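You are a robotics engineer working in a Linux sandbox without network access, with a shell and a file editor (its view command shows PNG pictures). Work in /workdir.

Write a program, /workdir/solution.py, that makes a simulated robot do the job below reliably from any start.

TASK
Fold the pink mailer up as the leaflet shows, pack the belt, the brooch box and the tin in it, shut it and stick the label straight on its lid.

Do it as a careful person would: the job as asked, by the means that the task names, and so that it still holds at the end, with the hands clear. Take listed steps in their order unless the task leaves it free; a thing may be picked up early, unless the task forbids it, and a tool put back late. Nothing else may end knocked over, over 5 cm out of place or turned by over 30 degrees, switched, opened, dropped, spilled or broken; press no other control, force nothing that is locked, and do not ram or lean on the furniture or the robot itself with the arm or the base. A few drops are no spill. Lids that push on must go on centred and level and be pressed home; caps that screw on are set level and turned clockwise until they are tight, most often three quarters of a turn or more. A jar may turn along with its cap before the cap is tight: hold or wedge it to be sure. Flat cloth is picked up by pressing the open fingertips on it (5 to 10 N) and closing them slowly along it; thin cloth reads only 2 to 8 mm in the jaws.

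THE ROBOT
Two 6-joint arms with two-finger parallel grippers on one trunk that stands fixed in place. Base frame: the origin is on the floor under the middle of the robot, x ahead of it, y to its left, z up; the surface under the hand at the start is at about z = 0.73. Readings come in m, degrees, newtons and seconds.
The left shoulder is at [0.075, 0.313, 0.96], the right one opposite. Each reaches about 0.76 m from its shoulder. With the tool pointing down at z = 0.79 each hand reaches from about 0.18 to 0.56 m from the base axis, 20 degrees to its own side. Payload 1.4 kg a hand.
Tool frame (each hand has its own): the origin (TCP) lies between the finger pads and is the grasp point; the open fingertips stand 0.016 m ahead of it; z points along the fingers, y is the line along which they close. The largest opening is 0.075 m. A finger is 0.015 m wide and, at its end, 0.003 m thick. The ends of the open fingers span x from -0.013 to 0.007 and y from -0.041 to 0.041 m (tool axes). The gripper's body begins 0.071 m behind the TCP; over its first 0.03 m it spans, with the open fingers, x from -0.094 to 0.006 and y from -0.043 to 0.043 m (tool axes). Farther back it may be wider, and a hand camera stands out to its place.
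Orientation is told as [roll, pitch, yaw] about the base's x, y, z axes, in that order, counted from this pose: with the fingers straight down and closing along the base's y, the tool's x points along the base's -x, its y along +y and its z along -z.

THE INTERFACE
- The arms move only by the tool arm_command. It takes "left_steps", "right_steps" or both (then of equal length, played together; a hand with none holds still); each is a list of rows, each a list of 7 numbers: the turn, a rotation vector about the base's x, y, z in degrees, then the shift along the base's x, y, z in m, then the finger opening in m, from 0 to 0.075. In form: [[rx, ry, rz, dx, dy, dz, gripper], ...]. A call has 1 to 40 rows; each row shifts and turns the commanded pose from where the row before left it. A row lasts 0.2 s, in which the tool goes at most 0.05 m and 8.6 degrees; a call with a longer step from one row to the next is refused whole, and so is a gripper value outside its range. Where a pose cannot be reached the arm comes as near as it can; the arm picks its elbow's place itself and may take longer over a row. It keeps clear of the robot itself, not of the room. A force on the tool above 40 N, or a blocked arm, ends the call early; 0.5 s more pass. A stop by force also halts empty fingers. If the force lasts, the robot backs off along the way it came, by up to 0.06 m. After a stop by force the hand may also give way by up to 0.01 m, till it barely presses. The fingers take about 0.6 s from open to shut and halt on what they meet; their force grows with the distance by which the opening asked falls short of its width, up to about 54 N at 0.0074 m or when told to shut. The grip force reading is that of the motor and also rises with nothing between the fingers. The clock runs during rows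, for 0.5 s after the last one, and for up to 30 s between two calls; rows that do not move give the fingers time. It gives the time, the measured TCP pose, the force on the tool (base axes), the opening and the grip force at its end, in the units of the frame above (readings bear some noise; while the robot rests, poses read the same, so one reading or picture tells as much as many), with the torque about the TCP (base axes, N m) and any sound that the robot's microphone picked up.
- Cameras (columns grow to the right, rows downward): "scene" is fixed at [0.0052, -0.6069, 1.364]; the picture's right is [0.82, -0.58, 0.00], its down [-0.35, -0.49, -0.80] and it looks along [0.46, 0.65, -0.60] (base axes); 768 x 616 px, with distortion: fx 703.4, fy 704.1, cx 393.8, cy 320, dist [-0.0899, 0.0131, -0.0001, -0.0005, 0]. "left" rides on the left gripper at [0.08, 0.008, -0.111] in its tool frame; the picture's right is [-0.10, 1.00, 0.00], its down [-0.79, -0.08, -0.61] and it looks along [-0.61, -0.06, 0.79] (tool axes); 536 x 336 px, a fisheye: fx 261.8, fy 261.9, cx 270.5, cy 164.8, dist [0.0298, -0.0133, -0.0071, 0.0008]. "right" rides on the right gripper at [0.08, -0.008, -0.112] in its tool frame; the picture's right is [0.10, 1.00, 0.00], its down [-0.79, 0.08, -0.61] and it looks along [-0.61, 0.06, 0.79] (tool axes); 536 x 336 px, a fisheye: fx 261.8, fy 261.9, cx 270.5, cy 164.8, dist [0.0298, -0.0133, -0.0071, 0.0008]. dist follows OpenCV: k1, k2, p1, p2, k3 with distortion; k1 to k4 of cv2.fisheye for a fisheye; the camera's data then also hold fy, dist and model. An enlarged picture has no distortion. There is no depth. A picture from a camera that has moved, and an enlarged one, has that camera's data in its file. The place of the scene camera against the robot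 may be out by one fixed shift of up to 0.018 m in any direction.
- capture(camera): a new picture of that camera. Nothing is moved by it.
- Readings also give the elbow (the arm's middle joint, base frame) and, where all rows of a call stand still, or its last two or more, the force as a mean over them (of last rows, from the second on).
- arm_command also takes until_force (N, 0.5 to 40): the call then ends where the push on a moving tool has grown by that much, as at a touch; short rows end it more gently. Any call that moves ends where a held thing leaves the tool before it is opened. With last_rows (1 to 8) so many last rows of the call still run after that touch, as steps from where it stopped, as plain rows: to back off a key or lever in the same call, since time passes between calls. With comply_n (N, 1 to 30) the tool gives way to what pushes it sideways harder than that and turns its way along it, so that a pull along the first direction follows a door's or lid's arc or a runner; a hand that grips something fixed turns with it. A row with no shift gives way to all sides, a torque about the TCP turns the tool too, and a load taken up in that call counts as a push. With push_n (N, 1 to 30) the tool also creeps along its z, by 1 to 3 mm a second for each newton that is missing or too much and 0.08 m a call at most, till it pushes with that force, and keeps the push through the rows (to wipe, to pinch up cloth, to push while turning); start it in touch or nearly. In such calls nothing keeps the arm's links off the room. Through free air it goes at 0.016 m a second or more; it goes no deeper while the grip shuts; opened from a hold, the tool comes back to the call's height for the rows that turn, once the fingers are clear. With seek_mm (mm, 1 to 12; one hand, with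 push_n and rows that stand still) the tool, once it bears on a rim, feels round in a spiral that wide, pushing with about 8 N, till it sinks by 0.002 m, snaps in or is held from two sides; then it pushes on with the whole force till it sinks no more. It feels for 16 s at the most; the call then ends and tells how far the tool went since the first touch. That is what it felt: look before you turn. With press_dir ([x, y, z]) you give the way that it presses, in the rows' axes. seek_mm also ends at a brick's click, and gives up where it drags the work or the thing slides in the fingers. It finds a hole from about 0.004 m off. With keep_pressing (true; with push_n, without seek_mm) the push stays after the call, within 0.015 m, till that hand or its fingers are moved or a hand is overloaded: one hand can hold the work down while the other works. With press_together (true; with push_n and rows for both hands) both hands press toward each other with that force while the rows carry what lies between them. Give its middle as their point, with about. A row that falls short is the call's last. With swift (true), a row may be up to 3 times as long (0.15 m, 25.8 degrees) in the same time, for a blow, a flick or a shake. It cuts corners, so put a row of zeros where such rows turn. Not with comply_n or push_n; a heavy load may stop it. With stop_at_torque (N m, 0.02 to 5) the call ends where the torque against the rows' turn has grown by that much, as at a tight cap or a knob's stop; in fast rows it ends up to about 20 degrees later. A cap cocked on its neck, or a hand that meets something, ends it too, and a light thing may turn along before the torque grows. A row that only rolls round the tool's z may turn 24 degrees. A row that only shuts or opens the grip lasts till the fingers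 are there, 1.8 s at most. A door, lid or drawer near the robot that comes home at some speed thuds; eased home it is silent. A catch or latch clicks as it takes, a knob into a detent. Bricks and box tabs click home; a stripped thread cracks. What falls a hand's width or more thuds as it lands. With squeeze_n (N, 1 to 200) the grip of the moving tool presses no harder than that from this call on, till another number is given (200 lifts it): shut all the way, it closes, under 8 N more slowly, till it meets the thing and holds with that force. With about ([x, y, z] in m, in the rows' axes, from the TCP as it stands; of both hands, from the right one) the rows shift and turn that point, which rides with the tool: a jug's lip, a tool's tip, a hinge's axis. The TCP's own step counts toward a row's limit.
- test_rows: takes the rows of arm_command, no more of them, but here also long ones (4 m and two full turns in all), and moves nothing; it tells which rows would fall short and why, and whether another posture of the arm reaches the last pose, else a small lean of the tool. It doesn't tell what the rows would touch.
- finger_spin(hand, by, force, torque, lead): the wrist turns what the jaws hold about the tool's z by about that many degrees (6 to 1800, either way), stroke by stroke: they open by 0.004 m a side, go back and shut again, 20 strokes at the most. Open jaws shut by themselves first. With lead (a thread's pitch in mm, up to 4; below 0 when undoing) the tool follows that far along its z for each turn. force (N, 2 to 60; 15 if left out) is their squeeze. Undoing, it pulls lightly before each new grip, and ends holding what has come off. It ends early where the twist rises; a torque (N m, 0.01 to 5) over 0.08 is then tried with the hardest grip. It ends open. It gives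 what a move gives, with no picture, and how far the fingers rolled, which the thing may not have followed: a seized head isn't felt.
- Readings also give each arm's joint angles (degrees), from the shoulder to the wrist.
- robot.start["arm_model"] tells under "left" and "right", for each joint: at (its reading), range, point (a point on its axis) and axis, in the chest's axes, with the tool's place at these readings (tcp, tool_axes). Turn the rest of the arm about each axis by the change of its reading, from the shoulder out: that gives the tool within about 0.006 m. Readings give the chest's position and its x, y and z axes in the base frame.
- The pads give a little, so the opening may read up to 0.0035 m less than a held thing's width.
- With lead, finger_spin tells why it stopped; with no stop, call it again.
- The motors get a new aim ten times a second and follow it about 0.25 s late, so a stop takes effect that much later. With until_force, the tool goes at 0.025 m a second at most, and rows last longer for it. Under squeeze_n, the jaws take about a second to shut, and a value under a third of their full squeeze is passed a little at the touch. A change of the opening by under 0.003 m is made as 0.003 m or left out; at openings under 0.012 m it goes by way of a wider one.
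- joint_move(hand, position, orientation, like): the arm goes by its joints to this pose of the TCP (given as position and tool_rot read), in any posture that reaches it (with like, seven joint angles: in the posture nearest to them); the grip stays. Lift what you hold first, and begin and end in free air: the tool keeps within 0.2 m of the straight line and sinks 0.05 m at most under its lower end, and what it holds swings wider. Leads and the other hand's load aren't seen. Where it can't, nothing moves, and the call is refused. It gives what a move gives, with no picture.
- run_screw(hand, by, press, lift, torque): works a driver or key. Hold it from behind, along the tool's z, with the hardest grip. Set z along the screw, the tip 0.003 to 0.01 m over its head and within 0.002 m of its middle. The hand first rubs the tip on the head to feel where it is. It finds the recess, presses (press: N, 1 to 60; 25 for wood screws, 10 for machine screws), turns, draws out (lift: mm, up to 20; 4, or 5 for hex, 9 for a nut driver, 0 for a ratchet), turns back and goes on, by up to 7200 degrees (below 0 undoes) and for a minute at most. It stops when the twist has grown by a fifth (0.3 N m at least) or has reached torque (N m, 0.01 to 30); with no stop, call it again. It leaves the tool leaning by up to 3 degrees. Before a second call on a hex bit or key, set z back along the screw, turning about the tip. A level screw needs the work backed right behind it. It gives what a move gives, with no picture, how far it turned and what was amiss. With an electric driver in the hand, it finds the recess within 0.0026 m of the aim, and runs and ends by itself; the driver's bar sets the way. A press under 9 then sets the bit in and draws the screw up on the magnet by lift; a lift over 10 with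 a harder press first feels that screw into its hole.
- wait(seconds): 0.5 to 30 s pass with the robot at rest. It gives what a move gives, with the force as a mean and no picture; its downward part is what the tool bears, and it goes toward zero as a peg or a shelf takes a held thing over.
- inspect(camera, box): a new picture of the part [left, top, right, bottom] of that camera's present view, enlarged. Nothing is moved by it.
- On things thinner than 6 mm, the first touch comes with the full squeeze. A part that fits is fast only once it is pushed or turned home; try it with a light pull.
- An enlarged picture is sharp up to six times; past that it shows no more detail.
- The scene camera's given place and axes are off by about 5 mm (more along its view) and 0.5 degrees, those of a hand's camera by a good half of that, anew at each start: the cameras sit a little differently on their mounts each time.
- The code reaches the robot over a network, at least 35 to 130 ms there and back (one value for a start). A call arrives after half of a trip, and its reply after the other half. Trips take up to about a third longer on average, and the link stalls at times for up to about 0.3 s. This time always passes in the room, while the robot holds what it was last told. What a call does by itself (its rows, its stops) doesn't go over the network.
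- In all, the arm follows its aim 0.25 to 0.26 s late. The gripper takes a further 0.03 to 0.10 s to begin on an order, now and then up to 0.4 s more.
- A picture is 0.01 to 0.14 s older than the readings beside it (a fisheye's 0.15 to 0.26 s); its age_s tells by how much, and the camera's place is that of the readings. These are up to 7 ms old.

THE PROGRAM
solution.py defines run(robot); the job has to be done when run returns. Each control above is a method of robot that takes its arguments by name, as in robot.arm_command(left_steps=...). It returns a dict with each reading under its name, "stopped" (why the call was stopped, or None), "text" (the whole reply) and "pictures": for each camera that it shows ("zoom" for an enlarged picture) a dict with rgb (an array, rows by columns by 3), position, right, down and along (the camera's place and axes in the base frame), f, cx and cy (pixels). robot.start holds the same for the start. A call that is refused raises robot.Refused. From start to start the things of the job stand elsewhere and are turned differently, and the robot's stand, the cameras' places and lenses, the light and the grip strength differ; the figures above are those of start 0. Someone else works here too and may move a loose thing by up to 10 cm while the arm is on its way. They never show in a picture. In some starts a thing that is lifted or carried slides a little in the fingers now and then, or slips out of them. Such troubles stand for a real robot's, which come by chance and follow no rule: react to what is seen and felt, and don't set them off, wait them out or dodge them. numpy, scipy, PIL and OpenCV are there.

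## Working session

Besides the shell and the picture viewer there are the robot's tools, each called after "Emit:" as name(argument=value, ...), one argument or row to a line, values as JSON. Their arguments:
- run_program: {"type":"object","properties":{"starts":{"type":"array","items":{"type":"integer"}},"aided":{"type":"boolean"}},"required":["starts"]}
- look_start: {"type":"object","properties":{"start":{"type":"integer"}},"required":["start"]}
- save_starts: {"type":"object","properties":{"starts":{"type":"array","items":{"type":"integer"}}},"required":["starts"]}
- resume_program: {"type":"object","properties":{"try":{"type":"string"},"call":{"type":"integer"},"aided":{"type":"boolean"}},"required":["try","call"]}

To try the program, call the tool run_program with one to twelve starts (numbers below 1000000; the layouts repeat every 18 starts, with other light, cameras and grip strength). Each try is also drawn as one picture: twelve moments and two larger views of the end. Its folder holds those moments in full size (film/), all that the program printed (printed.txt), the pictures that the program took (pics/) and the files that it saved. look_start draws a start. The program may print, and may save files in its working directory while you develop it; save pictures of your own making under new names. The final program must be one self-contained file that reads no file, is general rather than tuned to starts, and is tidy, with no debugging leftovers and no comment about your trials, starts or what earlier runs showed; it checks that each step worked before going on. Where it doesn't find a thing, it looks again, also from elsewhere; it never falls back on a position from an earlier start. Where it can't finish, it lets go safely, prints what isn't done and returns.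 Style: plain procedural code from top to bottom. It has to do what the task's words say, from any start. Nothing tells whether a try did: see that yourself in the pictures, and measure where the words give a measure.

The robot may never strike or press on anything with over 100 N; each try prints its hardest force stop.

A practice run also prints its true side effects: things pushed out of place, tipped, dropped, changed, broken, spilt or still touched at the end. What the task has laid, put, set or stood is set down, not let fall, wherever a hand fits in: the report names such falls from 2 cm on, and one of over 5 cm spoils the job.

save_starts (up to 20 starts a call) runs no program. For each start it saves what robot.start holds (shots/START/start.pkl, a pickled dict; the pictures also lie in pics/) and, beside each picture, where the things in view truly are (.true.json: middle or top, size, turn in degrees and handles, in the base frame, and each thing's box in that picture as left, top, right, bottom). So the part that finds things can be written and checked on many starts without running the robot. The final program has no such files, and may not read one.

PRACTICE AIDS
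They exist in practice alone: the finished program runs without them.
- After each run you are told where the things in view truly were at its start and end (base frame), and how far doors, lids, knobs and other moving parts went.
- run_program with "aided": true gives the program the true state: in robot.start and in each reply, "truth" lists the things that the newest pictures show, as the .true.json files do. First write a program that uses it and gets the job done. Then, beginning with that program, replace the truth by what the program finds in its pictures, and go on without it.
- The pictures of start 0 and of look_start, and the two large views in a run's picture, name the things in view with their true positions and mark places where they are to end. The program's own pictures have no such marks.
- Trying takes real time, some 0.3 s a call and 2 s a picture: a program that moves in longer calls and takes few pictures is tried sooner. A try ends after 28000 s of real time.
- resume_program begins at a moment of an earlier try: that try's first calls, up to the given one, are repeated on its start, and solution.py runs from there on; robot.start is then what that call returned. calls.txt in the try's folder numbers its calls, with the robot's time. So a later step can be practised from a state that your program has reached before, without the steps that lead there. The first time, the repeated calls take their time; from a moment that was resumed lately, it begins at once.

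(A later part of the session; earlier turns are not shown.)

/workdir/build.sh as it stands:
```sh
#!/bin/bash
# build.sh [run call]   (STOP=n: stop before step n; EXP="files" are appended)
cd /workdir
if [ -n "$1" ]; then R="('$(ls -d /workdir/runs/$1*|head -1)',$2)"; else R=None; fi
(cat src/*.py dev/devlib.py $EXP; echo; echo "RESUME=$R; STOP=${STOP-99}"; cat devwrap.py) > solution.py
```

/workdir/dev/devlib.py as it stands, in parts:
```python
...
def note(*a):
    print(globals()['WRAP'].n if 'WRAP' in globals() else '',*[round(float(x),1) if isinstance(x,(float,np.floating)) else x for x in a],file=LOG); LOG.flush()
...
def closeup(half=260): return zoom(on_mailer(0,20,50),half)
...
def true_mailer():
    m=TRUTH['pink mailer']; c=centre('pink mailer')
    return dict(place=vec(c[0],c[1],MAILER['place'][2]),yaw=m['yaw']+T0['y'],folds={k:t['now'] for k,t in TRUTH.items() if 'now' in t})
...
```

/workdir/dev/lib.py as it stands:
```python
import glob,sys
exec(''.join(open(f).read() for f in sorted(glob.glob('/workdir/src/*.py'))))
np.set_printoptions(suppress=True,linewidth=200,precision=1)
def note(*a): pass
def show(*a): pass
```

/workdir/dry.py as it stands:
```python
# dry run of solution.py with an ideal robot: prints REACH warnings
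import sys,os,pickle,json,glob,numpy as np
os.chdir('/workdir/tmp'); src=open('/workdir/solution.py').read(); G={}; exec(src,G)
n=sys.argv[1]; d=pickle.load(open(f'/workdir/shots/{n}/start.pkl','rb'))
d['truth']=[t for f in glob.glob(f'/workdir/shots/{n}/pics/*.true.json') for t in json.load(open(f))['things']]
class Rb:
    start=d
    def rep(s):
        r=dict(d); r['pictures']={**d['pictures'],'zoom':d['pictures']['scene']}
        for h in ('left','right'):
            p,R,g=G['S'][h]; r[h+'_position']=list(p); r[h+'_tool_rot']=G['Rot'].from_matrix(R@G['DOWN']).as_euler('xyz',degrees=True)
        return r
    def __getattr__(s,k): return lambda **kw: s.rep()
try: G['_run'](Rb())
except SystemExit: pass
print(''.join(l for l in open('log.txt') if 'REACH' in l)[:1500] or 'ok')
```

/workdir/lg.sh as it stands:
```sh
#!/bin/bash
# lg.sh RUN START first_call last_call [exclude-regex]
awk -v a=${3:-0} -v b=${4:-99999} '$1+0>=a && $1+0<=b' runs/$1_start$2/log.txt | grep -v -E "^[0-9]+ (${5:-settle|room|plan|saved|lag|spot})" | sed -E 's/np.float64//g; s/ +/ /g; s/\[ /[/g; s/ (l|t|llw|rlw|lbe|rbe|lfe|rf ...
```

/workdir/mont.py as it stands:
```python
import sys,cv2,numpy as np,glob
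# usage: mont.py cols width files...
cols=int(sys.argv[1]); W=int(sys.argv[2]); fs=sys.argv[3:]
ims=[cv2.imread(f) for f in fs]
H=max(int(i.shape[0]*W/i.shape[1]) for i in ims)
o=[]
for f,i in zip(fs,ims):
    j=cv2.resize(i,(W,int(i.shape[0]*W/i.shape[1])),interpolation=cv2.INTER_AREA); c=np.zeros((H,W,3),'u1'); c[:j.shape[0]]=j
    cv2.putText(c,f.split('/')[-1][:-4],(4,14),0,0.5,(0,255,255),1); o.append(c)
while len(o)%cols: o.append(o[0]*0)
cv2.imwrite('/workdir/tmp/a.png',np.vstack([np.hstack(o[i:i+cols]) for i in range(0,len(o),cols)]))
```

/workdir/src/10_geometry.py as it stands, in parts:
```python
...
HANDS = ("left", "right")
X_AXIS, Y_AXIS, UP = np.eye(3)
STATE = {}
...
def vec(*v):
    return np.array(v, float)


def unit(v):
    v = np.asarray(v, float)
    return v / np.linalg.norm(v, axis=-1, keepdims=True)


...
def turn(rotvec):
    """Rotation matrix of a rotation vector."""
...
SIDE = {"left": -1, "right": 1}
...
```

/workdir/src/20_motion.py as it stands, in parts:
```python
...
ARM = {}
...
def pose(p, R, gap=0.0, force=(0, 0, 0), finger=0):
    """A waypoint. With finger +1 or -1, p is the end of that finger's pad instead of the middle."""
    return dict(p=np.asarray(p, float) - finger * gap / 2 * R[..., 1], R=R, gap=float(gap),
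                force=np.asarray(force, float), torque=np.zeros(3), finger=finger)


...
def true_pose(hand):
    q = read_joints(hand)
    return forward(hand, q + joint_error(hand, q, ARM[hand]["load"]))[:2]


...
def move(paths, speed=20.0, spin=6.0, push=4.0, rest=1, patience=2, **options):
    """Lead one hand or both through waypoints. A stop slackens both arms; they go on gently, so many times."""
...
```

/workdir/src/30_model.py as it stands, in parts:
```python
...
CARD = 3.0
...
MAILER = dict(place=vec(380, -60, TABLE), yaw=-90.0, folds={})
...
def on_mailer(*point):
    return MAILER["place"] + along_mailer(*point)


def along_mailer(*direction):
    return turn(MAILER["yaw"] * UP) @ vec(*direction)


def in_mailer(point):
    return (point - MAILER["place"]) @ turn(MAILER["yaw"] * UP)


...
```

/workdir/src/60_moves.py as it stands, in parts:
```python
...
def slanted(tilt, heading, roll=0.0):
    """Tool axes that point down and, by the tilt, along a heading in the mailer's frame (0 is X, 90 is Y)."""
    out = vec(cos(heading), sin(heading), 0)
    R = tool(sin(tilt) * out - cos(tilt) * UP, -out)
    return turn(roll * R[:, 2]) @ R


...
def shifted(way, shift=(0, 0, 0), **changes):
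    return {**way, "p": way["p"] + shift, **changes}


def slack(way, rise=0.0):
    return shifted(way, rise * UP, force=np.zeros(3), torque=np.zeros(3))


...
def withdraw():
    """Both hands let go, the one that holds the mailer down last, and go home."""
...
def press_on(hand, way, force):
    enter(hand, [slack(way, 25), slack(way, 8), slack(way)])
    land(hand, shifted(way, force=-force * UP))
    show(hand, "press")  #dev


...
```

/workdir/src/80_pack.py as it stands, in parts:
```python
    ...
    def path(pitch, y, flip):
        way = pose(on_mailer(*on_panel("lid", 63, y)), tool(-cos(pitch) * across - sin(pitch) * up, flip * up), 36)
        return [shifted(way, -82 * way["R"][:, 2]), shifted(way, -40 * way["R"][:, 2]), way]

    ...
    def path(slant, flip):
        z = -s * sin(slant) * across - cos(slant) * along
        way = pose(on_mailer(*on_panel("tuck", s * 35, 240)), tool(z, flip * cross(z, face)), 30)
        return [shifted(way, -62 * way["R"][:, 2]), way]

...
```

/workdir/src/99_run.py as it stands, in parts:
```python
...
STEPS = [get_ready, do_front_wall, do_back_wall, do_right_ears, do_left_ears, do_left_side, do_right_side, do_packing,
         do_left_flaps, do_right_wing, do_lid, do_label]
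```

View /workdir/tmp/a.png

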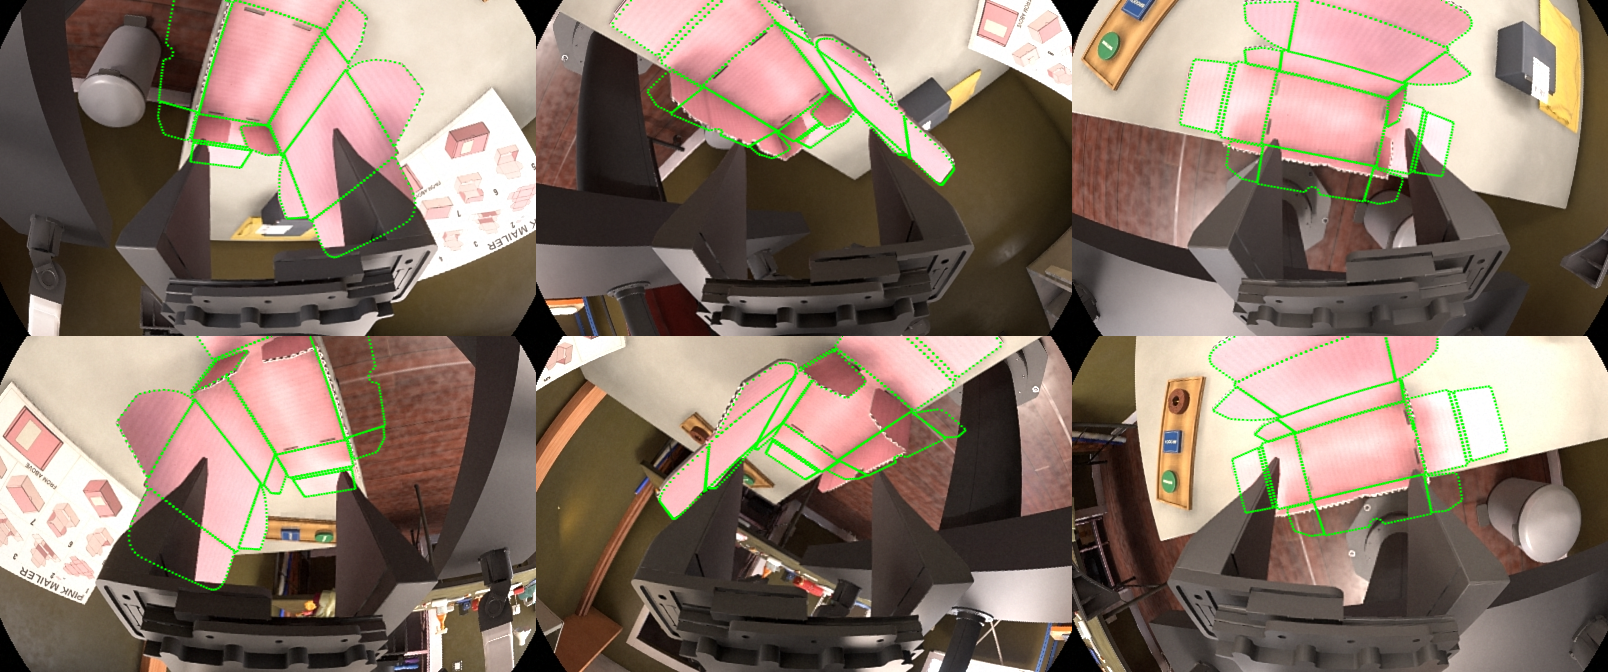

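```bash
cd /workdir; export OMP_NUM_THREADS=1 OPENBLAS_NUM_THREADS=1; sed -n 120,358p src/30_model.py; cat dev/explain.py
```

```text
    return {name: frame for name, frame in frames.items() if name not in without}


def on_panel(name, x, y):
    """Where a point of the flat blank now is, in the mailer's frame."""
    R, t = folded()[name]
    return in_mailer(R @ vec(x, y, 0) + t)


def panel_axes(name, changes=()):
    """Where the flat blank's X, Y and Z now point on a panel, in the mailer's frame."""
    return (turn(-MAILER["yaw"] * UP) @ folded(changes)[name][0]).T


# ---------------------------------------------------------------- room for the hands

def gripper_balls():
    """Rows (x, y, z, radius, finger) that roughly fill the shut gripper, from its fingertips."""
    balls = []
    for z, half in ((-3, 1.6), (-10, 2.3), (-19, 3.4), (-30, 5), (-42, 7.5), (-55, 10.5), (-70, 13.5)):
        far = np.interp(-z, (0, 51, 71), (-6, -55, -94))
        for x in np.linspace(6 - half, far + half, 2 + int((6 - far) / 18)):
            balls += [(x, s * half, z, half, s) for s in (1, -1)]
    balls += [(x, y, -102, 17, 0) for x in (-9, -33, -56, -79) for y in (-27, 0, 27)]
    balls += [(-ROLL_OFFSET, 0, z, 36, 0) for z in (-130, -155, -182)]
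    balls += [(x, 0, -140, 12, 0) for x in (5, 30, 55)] + [(84, 0, -135, 24, 0)]
    return np.array(balls)


GRIPPER = gripper_balls()
# Balls along the arm, as mixtures of the shoulder, the elbow, the wrist and the wrist's centre.
LINK_BALLS = np.array([(0, 0, 0.5, 0.5), *((0, t, 1 - t, 0) for t in np.linspace(0, 1, 6)), (0.2, 0.8, 0, 0), (0.4, 0.6, 0, 0)])
RADII = np.r_[GRIPPER[:, 3], 46, [46] * len(LINK_BALLS)]
# The room that each ball should keep from the card, which the fingertips are meant to touch.
CARD_ROOM = np.r_[np.minimum(-0.22 * GRIPPER[:, 2] - 3, 18), [18] * (1 + len(LINK_BALLS))]
# Boxes are (middle, axes, half size).
BODY = [(vec(0, 0, 823), np.eye(3), vec(152, 480, 23)), *((vec(60, y, 900), np.eye(3), vec(55, 55, 70)) for y in (300, -300))]
ROOM = {}


def arm_balls(hand, way):
    """Middles of the balls round the gripper, the wrist and the arm."""
    local = GRIPPER[:, :3] + np.multiply.outer(way["gap"], GRIPPER[:, 4:] * (0, 0.5, 0))
    _, _, joint_axes, joints = forward(hand, inverse(hand, way["p"], way["R"])[0])
    motor = joints[..., 4:5, :] - 64 * SIDE[hand] * joint_axes[..., 4:5, :]
    links = LINK_BALLS @ joints[..., 1:5, :]
    return np.concatenate([way["p"][..., None, :] + local @ way["R"].swapaxes(-1, -2), motor, links], -2)


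def box_gaps(points, boxes):
    return np.min([np.linalg.norm(np.maximum(np.abs((points - middle) @ R) - half, 0), axis=-1)
                   for middle, R, half in boxes], 0)


def hand_gaps(balls, others):
    squares = dot(balls, balls) + dot(others, others)[:, 0] - 2 * balls @ others.T
    return (np.sqrt(np.abs(squares)) - RADII).min(-1) - RADII


def card_gaps(balls, frames):
    least = balls[..., 2] - MAILER["place"][2]
    for name, (R, t) in frames.items():
        hull, local = PANELS[name]["hull"], (balls - t) @ R
        aside = np.maximum((local[..., :2] @ hull[:, :2].T + hull[:, 2]).max(-1), 0)
        least = np.minimum(least, np.hypot(aside, local[..., 2]) - CARD / 2)
    return least - RADII


def other(hand):
    return HANDS[1 - HANDS.index(hand)]


def room_gaps(hand, way, beside):
    """For each ball, how far it keeps from the robot, the things about and the other hand's poses beside it."""
    order = as_commanded(hand, way)
    balls, told = arm_balls(hand, way), arm_balls(hand, order)
    gaps = [box_gaps(balls, BODY) - RADII, 1.5 * (box_gaps(told, BODY) - RADII - 15)]
    for name, box in ROOM.items():
        gaps.append(box_gaps(balls, [box]) - RADII + (20 - CARD_ROOM) * (name in STATE["at work on"]))
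    for theirs in beside:
        gaps += [hand_gaps(balls, arm_balls(other(hand), theirs)) + 0.8 * CARD_ROOM - 4,
                 hand_gaps(told, arm_balls(other(hand), as_commanded(other(hand), theirs))) - 4]
    return np.min(gaps, 0)


def crowding(hand, way, shapes, beside=None):
    """How short of room a pose is, or each of an array of them; infinite if it cannot be taken."""
    order = as_commanded(hand, way)
    joints = np.minimum(inverse(hand, way["p"], way["R"])[1], inverse(hand, order["p"], order["R"])[1])
    short = 20 - room_gaps(hand, way, [ARM[other(hand)]["aim"]] if beside is None else beside)
    balls = arm_balls(hand, way)
    for frames in shapes:
        short = np.maximum(short, CARD_ROOM - card_gaps(balls, frames))
    short = np.maximum(np.concatenate([short, 24 - 2 * joints[..., None]], -1), 0)
    return np.where(short.max(-1) < 18, short.max(-1) ** 2 + 0.2 * (short ** 2).sum(-1), np.inf)


def stacked(ways):
    """Waypoints, or waypoints of arrays, as one waypoint of arrays."""
    return {key: np.array([way[key] for way in ways]) for key in ("p", "R", "gap", "force", "torque", "finger")}


def least_crowded(hand, paths, shapes=None, beside=None):
    """(cost, path) of the first of several paths with enough room, or else of the one with the most."""
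    best = (np.inf, None)
    for path in paths:
        cost = crowding(hand, stacked(path), [folded()] if shapes is None else shapes, beside).max()
        if cost < best[0]:
            best = (cost, path)
        if cost < 40:
            break
    return best


def roomiest(hand, paths, shapes=None, beside=None):
    cost, path = least_crowded(hand, paths, shapes, beside)
    note("room", hand, cost)  #dev
    if path is None:
        raise Failed(f"there is no room for the {hand} hand to work")
    return path


def home(hand, gap=75.0):
    return pose(vec(250, -380 * SIDE[hand], 940), TOOL_DOWN, gap)


def clearance(hand, way, bulk=0.0):
    """How far an arm keeps from everything, with a thing of some bulk at its fingertips."""
    gaps = np.minimum(card_gaps(arm_balls(hand, way), folded()), room_gaps(hand, way, [ARM[other(hand)]["aim"]]))
    return (gaps - bulk * (CARD_ROOM < 0)).min(-1)


def travel(hand, goal, rest=1, bulk=0.0):
    """Go through free air to a pose, by a detour if the straight way in the joints is not clear."""
    start = ARM[hand]["aim"]
    (first, _), (last, margin), (away, _) = (inverse(hand, w["p"], w["R"]) for w in (start, goal, home(hand)))
    if margin < 0:
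        raise Failed(f"a place is out of the {hand} arm's reach")
    ends = [(w["p"], min(clearance(hand, w, bulk), 25) - 3) for w in (start, goal)]
    chance, limits = np.random.default_rng(0), (JOINT_LOW + 3, JOINT_HIGH - 3)
    for attempt in range(400):
        pull = min(0.3 + attempt / 16, 1)
        leads = [inverse(hand, w["p"] + pull * (chance.uniform(0, 70) * UP - chance.uniform(0, 90) * w["R"][:, 2]), w["R"])[0]
                 for w in (start, goal)]
        vias = [q + pull * chance.uniform(0, 1) * (away - q) * (1, 1, 1, 1, 1, chance.uniform(0, 1))
                + pull * chance.normal(0, 8, 6) for q in leads]
        vias = [leads[0], *vias, leads[1]] if attempt % 2 == 0 else leads
        vias = [np.clip(q, *(np.clip(end + joint_error(hand, q), *limits) for end in limits)) for q in vias if attempt]
        corners = [first, *vias, last]
        joints = np.vstack([np.linspace(a, b, int(np.abs((b - a) / vec(4, 4, 4, 7, 7, 8)).max()) + 2)[1:]
                            for a, b in zip(corners[:-1], corners[1:])])
        p, R = forward(hand, joints)[:2]
        gain, enough = (0.15, 22) if attempt < 100 else (0.05, 22 - attempt / 35)
        needed = np.minimum(enough, np.minimum(*(c + gain * np.linalg.norm(p - end, axis=1) for end, c in ends)))
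        needed -= max(0, attempt - 200) / 30
        gaps = np.interp(np.linspace(0, 1, len(p) + 1)[1:], (0.4, 0.7), (start["gap"], goal["gap"]))
        if (clearance(hand, dict(pose(p, R), gap=gaps), bulk) > needed).all():
            ways = [dict(goal, p=a, R=b, gap=c) for a, b, c in zip(p, R, gaps)]
            # The robot's guard reckons with the opening that the fingers have when a call begins.
            closing = (gaps > goal["gap"] + 1).sum() + 1 if start["gap"] > goal["gap"] + 15 else 0
            for part, rows in ((ways[:closing], 0), (ways[closing:], rest)):
                if part:
                    move({hand: part}, speed=45, spin=8.3, rest=rows, patience=0)
            return
    raise Failed(f"there is no free way for the {hand} arm")


# ---------------------------------------------------------------- how to hold the hand along a stroke

def all_stances():
    """Tool axes in the mailer's frame, about 15 degrees apart, from straight down to nearly level."""
    stances = []
    for tilt, step in ((0, 360), (12, 45), (23, 30), (34, 15), (45, 15), (56, 15), (66, 15)):
        for heading in range(0, 360, step):
            lean = turn(tilt * cross(vec(cos(heading), sin(heading), 0), UP))
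            stances += [lean @ turn(spin * UP) @ TOOL_DOWN for spin in range(0, 360, 15)]
    return np.array(stances)


STANCES = all_stances()
CAMERA_SIDE, JAW_LINE, POINTING = STANCES.transpose(2, 0, 1)


def knot(point, push=(0, 0, 0), folds=(), force=(0, 0, 0), gap=0.0, finger=0, only=True, panel=None):
    """A place, in the mailer's frame, where a fingertip touches a panel while it pushes one way."""
    return dict(point=vec(*point), push=vec(*push), shapes=[folded(f) for f in (folds if isinstance(folds, list) else [folds])],
                force=vec(*force), gap=gap, finger=finger, only=np.broadcast_to(only, len(STANCES)), panel=panel)


def overlap(hand, k, way):
    """How far the fingers would reach through the panel that their tip is to push."""
    (R, t), hull = k["shapes"][0][k["panel"]], PANELS[k["panel"]]["hull"]
    local = (arm_balls(hand, way) - t) @ R
    aside = (local[..., :2] @ hull[:, :2].T + hull[:, 2]).max(-1)
    depth = np.sign(along_mailer(*k["push"]) @ R[:, 2]) * local[..., 2] + CARD / 2
    return np.maximum(np.minimum(depth, 3 - aside) + RADII, 0)[..., np.flatnonzero(GRIPPER[:, 4])].max(-1)


def knot_pose(k, stance):
    """The fingertip stands back from the card by what it measures that way."""
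    back = np.abs(k["push"] @ STANCES[stance]) @ (4.5, 1.5 if k["finger"] else 3.0, 0)
    return pose(MAILER["place"] + (k["point"] - back[..., None] * k["push"]) @ turn(MAILER["yaw"] * UP).T,
                turn(MAILER["yaw"] * UP) @ STANCES[stance], k["gap"], along_mailer(*k["force"]), k["finger"])


def knot_costs(hand, k, beside=None):
    """The stances that can be taken at a knot, how short of room they are, and their joint angles."""
    stances = np.flatnonzero(k["only"])
    way = knot_pose(k, stances)
    q, margin = inverse(hand, way["p"], way["R"])
    stances, q = stances[margin > 3], q[margin > 3]
    way = knot_pose(k, stances)
    cost = crowding(hand, way, k["shapes"], beside) + (4 * overlap(hand, k, way) ** 2 if k["panel"] else 0)
    best = np.argsort(cost)[:min(500, np.isfinite(cost).sum())]
    return stances[best], cost[best], q[best]


def plan(hand, knots, beside=None):
    """Waypoints through the knots, with the hand turned so that it has room and turns little."""
    layers = []
    for k in knots:
        stances, cost, q = knot_costs(hand, k, beside)
        before = None
        if layers and len(stances):
            last, total, last_q, _ = layers[-1]
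            cosines = (STANCES[stances].reshape(-1, 9) @ STANCES[last].reshape(-1, 9).T - 1) / 2
            swing = np.degrees(np.arccos(np.clip(cosines, -1, 1)))
            steps = total + np.where((swing < 25) & (np.abs(q[:, None] - last_q).max(2) < 45), 0.1 * swing ** 2, np.inf)
            before, cost = steps.argmin(1), cost + steps.min(1)
        if not np.isfinite(cost).any():
            note("no plan at", len(layers), k["point"], len(stances))  #dev
            raise Failed(f"there is no room for the {hand} hand to work")
        layers.append((stances, cost, q, before))
    ways, choice = [], layers[-1][1].argmin()
    note("plan", hand, layers[-1][1].min())  #dev
    for k, (stances, _, _, before) in zip(knots[::-1], layers[::-1]):
        ways.insert(0, knot_pose(k, stances[choice]))
        choice = None if before is None else before[choice]
    return ways
def describe(w):
    z=w['R'][:,2]@turn(MAILER['yaw']*UP); x=w['R'][:,0]@turn(MAILER['yaw']*UP)
    return f"p{in_mailer(w['p']).round()} tilt{np.degrees(np.arccos(-z[2])):.0f} head{np.degrees(np.arctan2(z[1],z[0])):.0f} cam{np.degrees(np.arctan2(x[1],x[0])):.0f} gap{w['gap']:.0f}"
def terms(hand,w,shapes,beside=None):
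    o=as_commanded(hand,w); b=arm_balls(hand,w); beside=[ARM[other(hand)]['aim']] if beside is None else beside
    c=np.max([CARD_ROOM-card_gaps(b,f) for f in shapes],0) if shapes else np.zeros(1)
    return f"ik{min(inverse(hand,w['p'],w['R'])[1],inverse(hand,o['p'],o['R'])[1]):.0f} room{room_gaps(hand,w,[]).min():.0f} +hands{room_gaps(hand,w,beside).min():.0f} cardshort{c.max():.0f}@{GRIPPER[min(c.argmax(),len(GRIPPER)-1),:3].round()}"
import os
V=os.environ.get('V')
_plan=plan
def plan(hand,knots,beside=None):
    ways=_plan(hand,knots,beside)
    for i,(k,w) in enumerate(zip(knots,ways)):
        if V or i in(0,len(ways)-1): print('   ',i,describe(w),terms(hand,w,k['shapes'],beside))
    return ways
_press_on=press_on
def press_on(hand,way,force):
    print('    press',describe(way),terms(hand,way,[folded()])); _press_on(hand,way,force)
_roomiest=roomiest
def roomiest(hand,paths,shapes=None,beside=None):
    paths=list(paths); sh=[folded()] if shapes is None else shapes
    try: p=_roomiest(hand,paths,shapes,beside); show=[p]
    except Failed: p=None; show=paths[:6]
    for q in show:
        w=max(q,key=lambda w:crowding(hand,w,sh,beside)); print('    worst',describe(w),terms(hand,w,sh,beside))
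    if p is None: raise Failed("no room")
    return p
_knot_costs=knot_costs
def knot_costs(hand,k,beside=None):
    r=_knot_costs(hand,k,beside)
    if not len(r[0]):
        st=np.flatnonzero(k['only']); print('   no stance at',k['point'],'of',len(st))
        for i in st[::max(1,len(st)//5)][:6]:
            w=knot_pose(k,i); print('      ',describe(w),terms(hand,w,k['shapes'],beside))
    return r
_travel=travel
def travel(hand,goal,**k):
    try: _travel(hand,goal,**k)
    except Failed:
        for w in(ARM[hand]['aim'],goal): print('   travel',describe(w),terms(hand,w,[folded()]),clearance(hand,w),inverse(hand,w['p'],w['R'])[0])
        raise
```

```bash
cd /workdir; export OMP_NUM_THREADS=1 OPENBLAS_NUM_THREADS=1; V=1 python3 dev/dry.py 074_start20:935 6 2>&1 | head -9 | cut -c1-150; echo; echo ---27; ./lg.sh 074 27 100 260 'settle|plan|saved|lag|spot' | grep -v -E "calib|touch" | head -24;  echo ---25; W=130 ./lg.sh 074 25 380 700 'settle|plan|saved|lag|spot' | head -34
```

```text
-- do_left_side
  room left inf
    worst p[-79.  14.  82.] tilt46 head66 cam-72 gap54 ik29 room72 +hands56 cardshort18@[-79. -14. -70.]
    worst p[-79.  14.  82.] tilt46 head66 cam-72 gap54 ik29 room72 +hands56 cardshort18@[-79. -14. -70.]
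    worst p[-79.  14.  82.] tilt46 head66 cam-72 gap54 ik29 room72 +hands56 cardshort18@[-79. -14. -70.]
    worst p[-79.  14.  81.] tilt41 head62 cam-75 gap54 ik34 room79 +hands56 cardshort20@[-67. -14. -70.]
    worst p[-79.  14.  81.] tilt41 head62 cam-75 gap54 ik34 room79 +hands56 cardshort20@[-67. -14. -70.]
    worst p[-79.  14.  81.] tilt41 head62 cam-75 gap54 ik34 room79 +hands56 cardshort20@[-67. -14. -70.]
   do_left_side FAILED no room

---27
109 press r aim [110. -0. 3.] is [110.8 -3.8 2.6] M[297 -24 731] -96 t0 
119 press r aim [20. 120. 3.] is [21.5 118.3 1.1] M[297 -24 732] -96 t0 
129 frame [-4.4 1. 0.6] -0.3
145 ===== 1 do_front_wall t=168 real=128
145 place 227.9 [334. 30. 730.6] -58.0 0
145 room both 2.1
155 press l aim [-170. -0. 3.] is [-170.5 -1.5 3. ] M[297 -24 732] -96 t0 
165 press r aim [170. 0. 3.] is [171.2 -1. 3.7] M[297 -24 732] -96 t0 
168 dragged l aim [-190.6 -70. 3. ] is [-192.5 -74.6 3.4] M[264 6 731] -84 t0 
168 dragged r aim [76.2 140.7 3. ] is [64.1 153.2 2.3] M[264 6 731] -84 t0 
197 LOOK 6 c=0.97 moved -20.3,-74.0,-26.1 fw:1 | err -0.8,0.8,0.2 | M[264 6 732] -84 t0 
197 place 426.1 [334. 15. 730.6] -58.0 0
197 room both 2.6
207 press l aim [-170. 0. 3.] is [-170.6 -1.3 2.1] M[264 6 732] -84 t0 
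217 press r aim [170. -0. 3.] is [170.6 -2.4 3.8] M[264 6 732] -84 t0 
220 dragged l aim [-152.1 -1. 3. ] is [-145.2 0.2 2.8] M[268 -7 732] -82 t0 
220 dragged r aim [153.3 148.6 3. ] is [149.9 166.9 1.4] M[268 -7 732] -82 t0 
240 no view right [270. 50. 230.]
246 LOOK 5 c=0.98 moved -20.5,-69.1,-24.0 fw:0 | err -1.5,1.0,0.3 | M[268 -7 732] -82 t0 
246 place 626.0 [334. 15. 730.6] -58.0 0
246 room both 2.6
256 press l aim [-170. -0. 3.] is [-170.5 -0.3 2.5] M[268 -7 732] -82 t0 
---25
387 pinched 2.5 r aim [38. -60.1 35.4] is [37.9 -60.1 34.7] M[474 -53 732] -88 t0 fw=80
391 room left 11.5
402 rocked r aim [45. -54. 44.1] is [46. -52.2 47.8] M[397 -75 750] -89 t8 bw=-1 fw=90 lbe=-7 riw=1 row=3 rwt=5
410 hold right 294.6
420 press r aim [-0. -10. 5.9] is [1.4 -9.5 7.3] M[399 -80 731] -92 t0 fw=81
425 first l aim [-45. 54. 181.3] is [-42.6 46.9 176.4] M[399 -80 731] -92 t0 fw=81 rwt=1
429 hold right 0.0
437 press r aim [185. -10. 3.] is [188.3 -10.3 2.6] M[400 -79 732] -92 t0
443 swept l aim [-45. -16.5 47.5] is [-50.6 -33.1 33.6] M[400 -79 732] -92 t0 fw=81
474 LOOK 6 c=0.97 moved 6.6,3.6,-2.9 fw:80 bw:-0 l:-0 | err -0.8,-0.9,-0.4 | M[400 -79 732] -92 t0 fw=81
474 place 26.1 [401.6 -81.6 730.6] -92.9 0
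474 room right 0.0
498 pinched 2.5 r aim [38. -60. 35.4] is [37.4 -59.7 35.9] M[401 -79 732] -92 t0 fw=79
502 room left 1.2
519 rocked r aim [45. -54. 44.1] is [44.5 -49.7 47.1] M[403 -81 748] -92 t7 fw=89 lbe=-13 riw=1 row=3 rwt=4
527 hold right 290.0
537 press r aim [-0. -10. 5.9] is [-0.1 -9.6 7.7] M[404 -85 731] -95 t0 fw=81
542 first l aim [-45. 54. 181.3] is [-43.4 48.7 177.9] M[404 -85 731] -95 t0 fw=81 rwt=1
546 hold right 0.0
554 press r aim [185. -10. 3.] is [187.7 -10.3 2.8] M[404 -85 732] -95 t0
560 swept l aim [-45. -16.5 47.5] is [-52.8 -34.4 32.2] M[404 -85 732] -95 t0 fw=81
591 LOOK 6 c=0.97 moved 5.2,5.0,-2.9 fw:80 bw:0 l:-0 | err -1.5,-0.3,-0.3 | M[404 -85 732] -95 t0 fw=81
591 place 32.0 [406.4 -87. 730.6] -95.8 0
591 room right 0.0
607 pinched 2.5 r aim [38. -60. 35.4] is [37.5 -58.4 36.5] M[407 -85 732] -95 t0 fw=79
611 room left 0.1
624 rocked r aim [45. -54. 44.1] is [45.4 -50.2 46. ] M[407 -88 745] -95 t6 fw=89 lbe=-12 row=3 rwt=3
632 hold right 285.6
642 press r aim [-0. -10. 5.9] is [-0.8 -9.1 7.2] M[412 -80 731] -95 t0 fw=81 rwt=1
647 first l aim [-45. 54. 181.3] is [-43.9 44.7 174.5] M[412 -80 731] -95 t0 fw=81 rwt=1
651 hold right 0.0
659 press r aim [185. -10. 3.] is [187.2 -9.2 2.8] M[412 -80 732] -95 t0
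665 swept l aim [-45. -16.5 47.5] is [-52.8 -34.9 34. ] M[412 -80 732] -95 t0 fw=81
696 LOOK 6 c=0.96 moved -5.3,7.2,-0.0 fw:80 bw:0 l:-1 | err -1.1,-0.6,-0.4 | M[412 -80 732] -95 t0 fw=81
```

```bash
cd /workdir; grep -h -A0 -E "dragged r|place.*|LOOK" runs/074_start*/log.txt | awk '/place/{p=$0} /dragged/{d=1;next} /LOOK/{if(d){print substr(p,1,50), "->", $6, $0 ~ /M\[/ ? substr($0,index($0,"M["),22):""}; d=0}' ; echo; W=140 ./lg.sh 074 22 1500 2215 'settle|plan|saved|lag|spot|grip|over|down|br|pressed|lid [0-9]|room|squeez|lock' | sed -E 's/\| err.*\| M/M/; s/ (lwt|liw|rwt|riw|low|row|lfe|rfe|lbe|rbe|fw|bw)=[-0-9]+//g' | head -40
```

```text
165 place 155.8 [374.  -30.  730.8] -90.0 0 -> 2.2,-3.7,-0.7 M[370 -22 732] -88 t0 
135 place 300.2 [326.   60.  730.4] -50.0 0 -> -5.6,-7.4,-5.6 M[314  58 732] -56 t0 
184 place 458.4 [342.   30.  730.4] -50.0 0 -> 3.7,1.9,0.0 M[344  26 732] -50 t0 
165 place 161.3 [366.  -15.  730.7] -90.0 0 -> -8.4,-44.6,-12.5 M[331 -13 732] -103 t0
217 place 398.5 [350.  -15.  730.7] -106.0 1 -> -1.8,-9.7,0.7 M[350 -17 732] -106 t0
165 place 158.6 [358.  -45.  730.5] -90.0 0 -> -2.8,-24.9,-3.9 M[334 -42 732] -94 t0 
217 place 359.1 [358.  -45.  730.5] -90.0 0 -> -3.3,-20.6,-5.0 M[338 -42 732] -95 t0 
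269 place 558.9 [358.  -45.  730.5] -90.0 0 -> -1.5,-18.1,-5.3 M[341 -44 732] -95 t0 
321 place 758.8 [358.  -45.  730.5] -90.0 0 -> -0.1,-14.7,-6.4 M[344 -45 732] -96 t0 
165 place 183.8 [414.  -30.  730.8] -90.0 0 -> 7.9,1.0,0.9 M[418 -37 732] -89 t0 
165 place 277.3 [470.  -60.  730.6] -90.0 0 -> -3.0,3.3,0.6 M[471 -54 732] -89 t0 
170 place 312.8 [478.  -45.  730.7] -74.0 0 -> -2.9,0.8,-0.8 M[470 -32 731] -73 t0 
145 place 227.9 [334.   30.  730.6] -58.0 0 -> -20.3,-74.0,-26.1 M[264   6 732] -84 t0 
197 place 426.1 [334.   15.  730.6] -58.0 0 -> -20.5,-69.1,-24.0 M[268  -7 732] -82 t0 
246 place 626.0 [334.   15.  730.6] -58.0 0 -> -8.3,-65.8,-25.9 M[278 -15 732] -84 t0 

1509 LOOK 6 c=0.96 moved -0.3,-1.9,-0.7 bw:90 low:87 M[385 21 731] -89 t0 l
1509 ===== 6 do_right_side t=1819 real=1374
1519 place 8.6 [382. 30. 730.5] -90.0 0
1535 LOOK 3 c=0.94 moved 2.7,-1.7,-0.6 M[382 28 732] -90 t0 low
1542 rocked l aim [-91.1 32.8 15.7] is [-92.3 30.4 16.7] M[382 31 751] -90 t13
1551 rolled 28.3 r aim [65. 32. 22.7] is [58.7 39.1 28.8] M[386 29 731] -89 t0
1576 place 54.0 [374. 15. 730.5] -74.0 0
1607 LOOK 6 c=0.94 moved -0.4,7.2,0.6 row:90 M[380 16 731] -73 t0 lw
1607 ===== 7 do_packing t=1960 real=1494
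1663 LOOK 1 c=0.66 moved 8.0,3.2,-0.2 M[389 12 731] -73 t0 riw=
1727 LOOK 1 c=0.69 moved -1.0,11.4,0.5 M[391 14 731] -73 t0 low=
1771 LOOK 1 c=0.66 moved 0.1,-4.4,-0.1 M[391 14 731] -73 t0 rfe=
1796 LOOK 6 c=0.93 moved -1.7,-1.9,-0.1 l:-2 M[391 14 731] -73 t0 lw
1796 ===== 8 do_left_flaps t=2179 real=1638
1816 pinched 2.3 r aim [63. 55.1 90.5] is [61.4 55. 91.7] M[390 16 732] -73 t0 l=-2
1830 LOOK 3 c=0.92 moved -3.0,-3.6,-0.3 l:-5 t:4 llw:-3 M[390 17 732] -73 t0 riw
1862 tuck l aim [-30.4 17.4 149.7] is [-35.2 22.3 146.9] M[389 16 732] -73 t0 t=122
1876 LOOK 3 c=0.93 moved -0.3,2.0,1.2 l:-3 t:70 M[389 17 732] -73 t0
1918 left lid wing l aim [-38.5 40.1 116.3] is [-39.4 43.2 121.1] M[389 18 732] -73 t0 llw=167 t=68
1951 LOOK 6 c=0.96 moved -1.9,1.5,-1.3 l:-1 t:69 llw:94 M[390 19 731] -74 t0
1951 ===== 9 do_right_wing t=2342 real=1792
1969 pinched 2.0 l aim [-35. 35.1 173.9] is [-35.2 36. 173. ] M[390 19 732] -74 t0 llw=94 t=69
1983 LOOK 3 c=0.92 moved -0.2,1.5,-0.2 l:-0 t:70 rlw:3 M[390 19 731] -73 t0
2023 right lid wing r aim [38.2 40. 116.1] is [37.2 41. 112.6] M[389 19 731] -74 t0 llw=94 rlw=168 
2056 LOOK 6 c=0.95 moved 0.2,-1.1,0.2 l:-0 t:68 rlw:94 M[389 19 731] -74 t0
2056 ===== 10 do_lid t=2459 real=1897
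2118 LOOK 6 c=0.95 moved -4.2,-12.1,-0.8 l:67 t:96 M[378 19 731] -74 t0 l
2180 LOOK 6 c=0.96 moved -0.7,-14.4,1.4 l:88 t:79 M[363 17 731] -73 t0 ll
2180 ===== 11 do_label t=2588 real=1999
2183 place 63.0 [362.3 17.1 730.5] -73.2 0
2207 shut label [354.1 -73.4 75. ] from tip [29. -1. -3.] -12.8 1 gap 0.0
2210 lifted label [354.1 -73.4 75. ] from tip [25. 3. -67.] -12.8 1 gap 0.0
```

```bash
cd /workdir; export OMP_NUM_THREADS=1 OPENBLAS_NUM_THREADS=1; grep -h rocked runs/074_start*/log.txt | grep -v -E "low=|lwt=[1-9][0-9]|lfe=[6-9][0-9]|rfe=[6-9][0-9]" | sed -E 's/ +/ /g' | cut -c1-120 | head -20; cat dev/zz.py; python3 dev/zz.py 074 25 3 530 402 519 624
```

```text
400 rocked r aim [ 45. -54. 44.1] is [ 42.9 -50.9 49.2] M[380 -25 749] -86 t8 fw=90 rfe=-1 riw=1 row=3 rwt=4
511 rocked r aim [ 45. -54. 44.1] is [ 44.2 -50.9 47.6] M[386 -28 749] -88 t8 bw=-1 fw=90 lbe=-8 rfe=-1 riw=1 row=3 rwt=
622 rocked r aim [ 45. -54. 44.1] is [ 43.4 -51.5 47.9] M[390 -24 750] -89 t8 fw=90 lbe=1 llw=1 rfe=-1 riw=1 row=3 rwt=5
358 rocked r aim [ 45. -54. 44.1] is [ 41.8 -48.2 48.8] M[377 -19 748] -90 t7 fw=88 lfe=-1 rfe=-1 row=3 rwt=4
445 rocked r aim [ 45. -54. 44.1] is [ 47.1 -50.7 49.7] M[314 57 752] -66 t9 fw=90 rfe=-1 riw=1 row=3 rwt=6
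452 rocked r aim [ 45. -54. 44.1] is [ 43.1 -52.6 47.9] M[353 -19 751] -107 t8 bw=-1 fw=89 lbe=-13 l=1 rfe=-1 riw=1 row=
563 rocked r aim [ 45. -54. 44.1] is [ 44.4 -50.9 46.3] M[370 -19 754] -91 t10 fw=90 llw=1 rbe=1 rfe=-1 riw=2 row=3 rwt=
660 rocked r aim [ 45. -54. 44.1] is [ 43.8 -50.4 48.8] M[367 -35 751] -93 t9 fw=89 lbe=12 rfe=-1 riw=1 row=3 rwt=5
550 rocked r aim [ 45. -54. 44.1] is [ 45.6 -50.3 44. ] M[350 -45 749] -98 t8 bw=-1 fw=89 lbe=-21 llw=-3 rfe=-1 riw=1 ro
661 rocked r aim [ 45. -54. 44.1] is [ 42.9 -50.3 47.9] M[355 -45 749] -98 t8 fw=90 lbe=-6 llw=1 rfe=-1 riw=1 row=3 rwt=
772 rocked r aim [ 45. -54. 44.1] is [ 45.1 -50.1 45.1] M[363 -33 746] -89 t7 bw=-1 fw=89 lbe=-16 llw=-3 rfe=-1 riw=1 ro
881 rocked r aim [ 45. -54. 44.1] is [ 42.8 -49.8 45.1] M[371 -26 746] -89 t7 fw=89 lbe=-18 llw=-2 rfe=-1 row=3 rwt=4 t=
404 rocked r aim [ 45. -54. 44.1] is [ 47.1 -50.7 46.3] M[371 -19 746] -90 t7 fw=90 lbe=-10 rfe=-1 riw=1 row=3 rwt=3
521 rocked r aim [ 45. -54. 44.1] is [ 45.2 -51.2 47.1] M[375 -15 747] -90 t7 fw=90 lbe=-10 llw=1 rfe=-1 riw=1 row=3 rwt
634 rocked r aim [ 45. -54. 44.1] is [ 44.3 -51.7 50.6] M[379 -11 753] -91 t9 fw=90 lbe=1 llw=1 rfe=-1 riw=2 row=3 rwt=5
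334 rocked r aim [ 45. -54. 44.1] is [ 44.8 -53.4 48.3] M[328 -11 749] -89 t8 fw=89 riw=1 row=3 rwt=4
402 rocked r aim [ 45. -54. 44.1] is [ 46. -52.2 47.8] M[397 -75 750] -89 t8 bw=-1 fw=90 lbe=-7 rfe=-1 riw=1 row=3 rwt=5
519 rocked r aim [ 45. -54. 44.1] is [ 44.5 -49.7 47.1] M[403 -81 748] -92 t7 fw=89 lbe=-13 rfe=-1 riw=1 row=3 rwt=4
624 rocked r aim [ 45. -54. 44.1] is [ 45.4 -50.2 46. ] M[407 -88 745] -95 t6 fw=89 lbe=-12 llw=1 rfe=-1 row=3 rwt=3
735 rocked r aim [ 45. -54. 44.1] is [ 46.4 -49.4 46.4] M[416 -84 747] -95 t7 bw=-1 fw=89 lbe=-15 llw=1 rfe=-1 riw=1 row
# zz.py RUN START cols width call [call..] : montage of the pictures taken at (or last before) these calls
import sys,glob,re,os
d=glob.glob(f'/workdir/runs/{sys.argv[1]}_start{sys.argv[2]}')[0]
calls=[(int(l.split()[0]),l.split()[3]) for l in open(d+'/calls.txt') if l[0].isdigit() and l.split()[3].rstrip(':') in('inspect','capture')]
pics=sorted((f for f in glob.glob(d+'/pics/*.png') if not os.path.basename(f).startswith('000_')),key=lambda f:int(os.path.basename(f).split('_')[0]))
if len(pics)!=len(calls): print('mismatch',len(pics),len(calls))
fs=[[p for (n,_),p in zip(calls,pics) if n<=int(c)][-1] for c in sys.argv[5:]]
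os.system(f'python3 /workdir/mont.py {sys.argv[3]} {sys.argv[4]} '+' '.join(fs))
```

View /workdir/tmp/a.png

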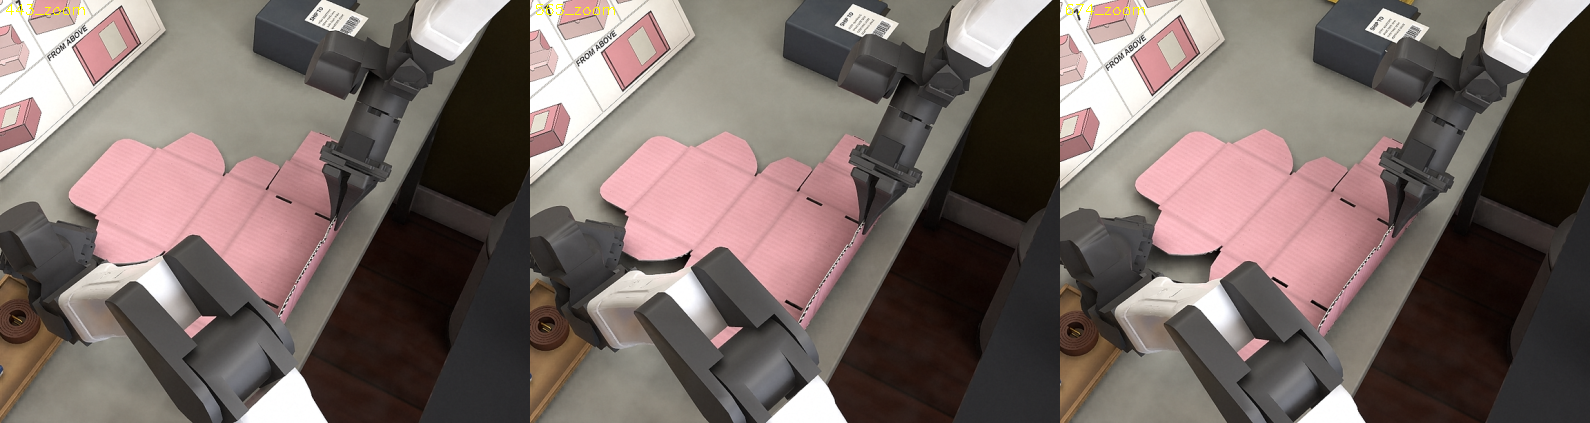

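```bash
cd /workdir; for s in 18 19 20 21 22 23 24 25 26; do awk -v s=$s '/===== 2/{on=1} /===== 3/{on=0} on&&/LOOK/{m=substr($0,index($0,"| M")+2,22); if(r!=""){print s,r,"|",p,"|",($0~/bw:[5-9][0-9]/?"OK":"fail"); r=""}} on&&/rocked/{r=substr($0,index($0,"M[")); gsub(/ (fw|r..|bw)=[-0-9]+/,"",r); f=1} on&&/press/&&f{p=substr($0,index($0,"M[")); gsub(/ (fw|r..)=[-0-9]+/,"",p); f=0}' runs/074_start$s/log.txt; done | sed -E 's/ +/ /g'
```

```text
18 M[380 -25 749] -86 t8 | M[382 -26 731] -88 t0 lfe=-1 | fail
18 M[386 -28 749] -88 t8 lbe=-8 | M[387 -25 731] -89 t0 lfe=-1 llw=1 low=1 | fail
18 M[390 -24 750] -89 t8 lbe=1 llw=1 | M[390 -26 731] -90 t0 bw=4 lfe=-1 llw=1 l=3 | OK
19 M[377 -19 748] -90 t7 lfe=-1 | M[373 -20 731] -92 t0 bw=4 lfe=-1 l=3 | OK
20 M[314 57 752] -66 t9 | M[313 56 731] -66 t0 bw=3 l=2 | OK
21 M[353 -19 751] -107 t8 lbe=-13 l=1 | M[352 -25 731] -109 t0 lfe=-1 llw=1 | fail
21 M[370 -19 754] -91 t10 llw=1 | M[365 -34 731] -93 t0 lbe=12 lfe=-1 | fail
21 M[367 -35 751] -93 t9 lbe=12 | M[362 -47 731] -94 t0 bw=2 lbe=15 lfe=-1 l=2 | OK
22 M[350 -45 749] -98 t8 lbe=-21 llw=-3 | M[352 -43 731] -98 t0 lfe=-1 llw=1 low=1 | fail
22 M[355 -45 749] -98 t8 lbe=-6 llw=1 | M[356 -48 731] -101 t0 lfe=-1 | fail
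22 M[363 -33 746] -89 t7 lbe=-16 llw=-3 | M[366 -26 731] -90 t0 lfe=-1 llw=1 | fail
22 M[371 -26 746] -89 t7 lbe=-18 llw=-2 t=-1 | M[375 -21 731] -90 t0 lfe=-1 llw=1 low=1 t=-1 | fail
22 M[376 -19 751] -90 t9 lfe=-1 liw=1 low=3 lwt=4 l=-2 t=-2 | M[376 -19 731] -89 t0 bw=4 lfe=-1 l=3 t=-1 | OK
23 M[371 -19 746] -90 t7 lbe=-10 | M[374 -11 731] -90 t0 lfe=-1 llw=1 low=1 | fail
23 M[375 -15 747] -90 t7 lbe=-10 llw=1 | M[378 -10 731] -91 t0 lfe=-1 llw=1 low=1 | fail
23 M[379 -11 753] -91 t9 lbe=1 llw=1 | M[380 -13 731] -92 t0 bw=4 lfe=-1 llw=1 l=3 | OK
24 M[328 -11 749] -89 t8 | M[328 -12 731] -90 t0 bw=4 l=3 | OK
25 M[397 -75 750] -89 t8 lbe=-7 | M[399 -80 731] -92 t0 lfe=-1 | fail
25 M[403 -81 748] -92 t7 lbe=-13 | M[404 -85 731] -95 t0 lfe=-1 llw=1 | fail
25 M[407 -88 745] -95 t6 lbe=-12 llw=1 | M[412 -80 731] -95 t0 lfe=-1 llw=1 | fail
25 M[416 -84 747] -95 t7 lbe=-15 llw=1 | M[419 -77 731] -95 t0 lfe=-1 llw=1 | fail
25 M[397 -74 749] -89 t8 lbe=-6 llw=1 | M[399 -79 731] -92 t0 lfe=-1 | fail
25 M[403 -80 750] -92 t8 lbe=-15 llw=-1 | M[402 -85 731] -95 t0 | fail
25 M[406 -86 747] -94 t7 lbe=-19 | M[410 -81 731] -95 t0 llw=1 low=1 | fail
26 M[401 -9 751] -89 t9 | M[399 -11 731] -91 t0 bw=4 lfe=-1 low=1 l=2 | OK
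```

```bash
cd /workdir; ls runs/074_start22/state_1* runs/074_start22/state_2??.pkl; ls exp* dev/exp* 2>/dev/null | head -3; cat > tmp/exp.py <<'EOF'
def exp():
    closeup()
    for force,tilt,gap,ff,speed,dy in ((6,12,0,.7,6,20),(6,12,0,.7,6,-20),(12,12,0,.7,6,20),(6,0,0,.7,6,20),(6,12,30,.7,6,-20),(6,12,30,.7,6,20),(6,12,0,.7,2,20),(6,12,0,.7,6,-20),(3,12,0,.7,6,20),(6,30,0,.7,6,-20),(6,30,0,.7,6,20)):
        closeup(); MAILER.update(true_mailer()); a=dict(MAILER); paths={}
        try:
            for hand in HANDS:
                way=pose(on_mailer(SIDE[hand]*170,0,CARD),slanted(tilt,90+SIDE[hand]*30),gap,-force*UP)
                press_on(hand,way,force)
                goal=shifted(way,along_mailer(0,dy,0)); rub=force*(ff*unit(goal['p']-way['p'])-UP)
                paths[hand]=[dict(way,force=rub),dict(goal,force=rub)]
            move(paths,speed=speed,spin=2,push=2); closeup(); b=true_mailer()
            note('EXP',force,tilt,gap,ff,speed,dy,'->',((b['place']-a['place'])@turn(a['yaw']*UP))[:2],b['yaw']-a['yaw'],[in_mailer(true_pose(h)[0]).round() for h in HANDS],[np.round(STATE['reply'][h+'_wrist_force']) for h in HANDS])
            ends = {hand: slack(dict(path[-1], p=vec(*true_pose(hand)[0][:2], path[-1]["p"][2]))) for hand, path in paths.items()}
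            move({hand: [dict(end, force=-force * UP), end, slack(end, 25)] for hand, end in ends.items()}, push=2, speed=8, rest=0)
            for h in HANDS: ARM[h]['way_out']=[]
        except Failed as e: note('EXP fail',e); withdraw()
STEPS[1:]=[exp]
EOF
EXP=tmp/exp.py ./build.sh 074_start22 165
```

```text
runs/074_start22/state_1058.pkl
runs/074_start22/state_1209.pkl
runs/074_start22/state_1354.pkl
runs/074_start22/state_1509.pkl
runs/074_start22/state_1607.pkl
runs/074_start22/state_165.pkl
runs/074_start22/state_1796.pkl
runs/074_start22/state_1951.pkl
runs/074_start22/state_217.pkl
runs/074_start22/state_269.pkl
dev/explain.py
exp.py
exp2.py
```

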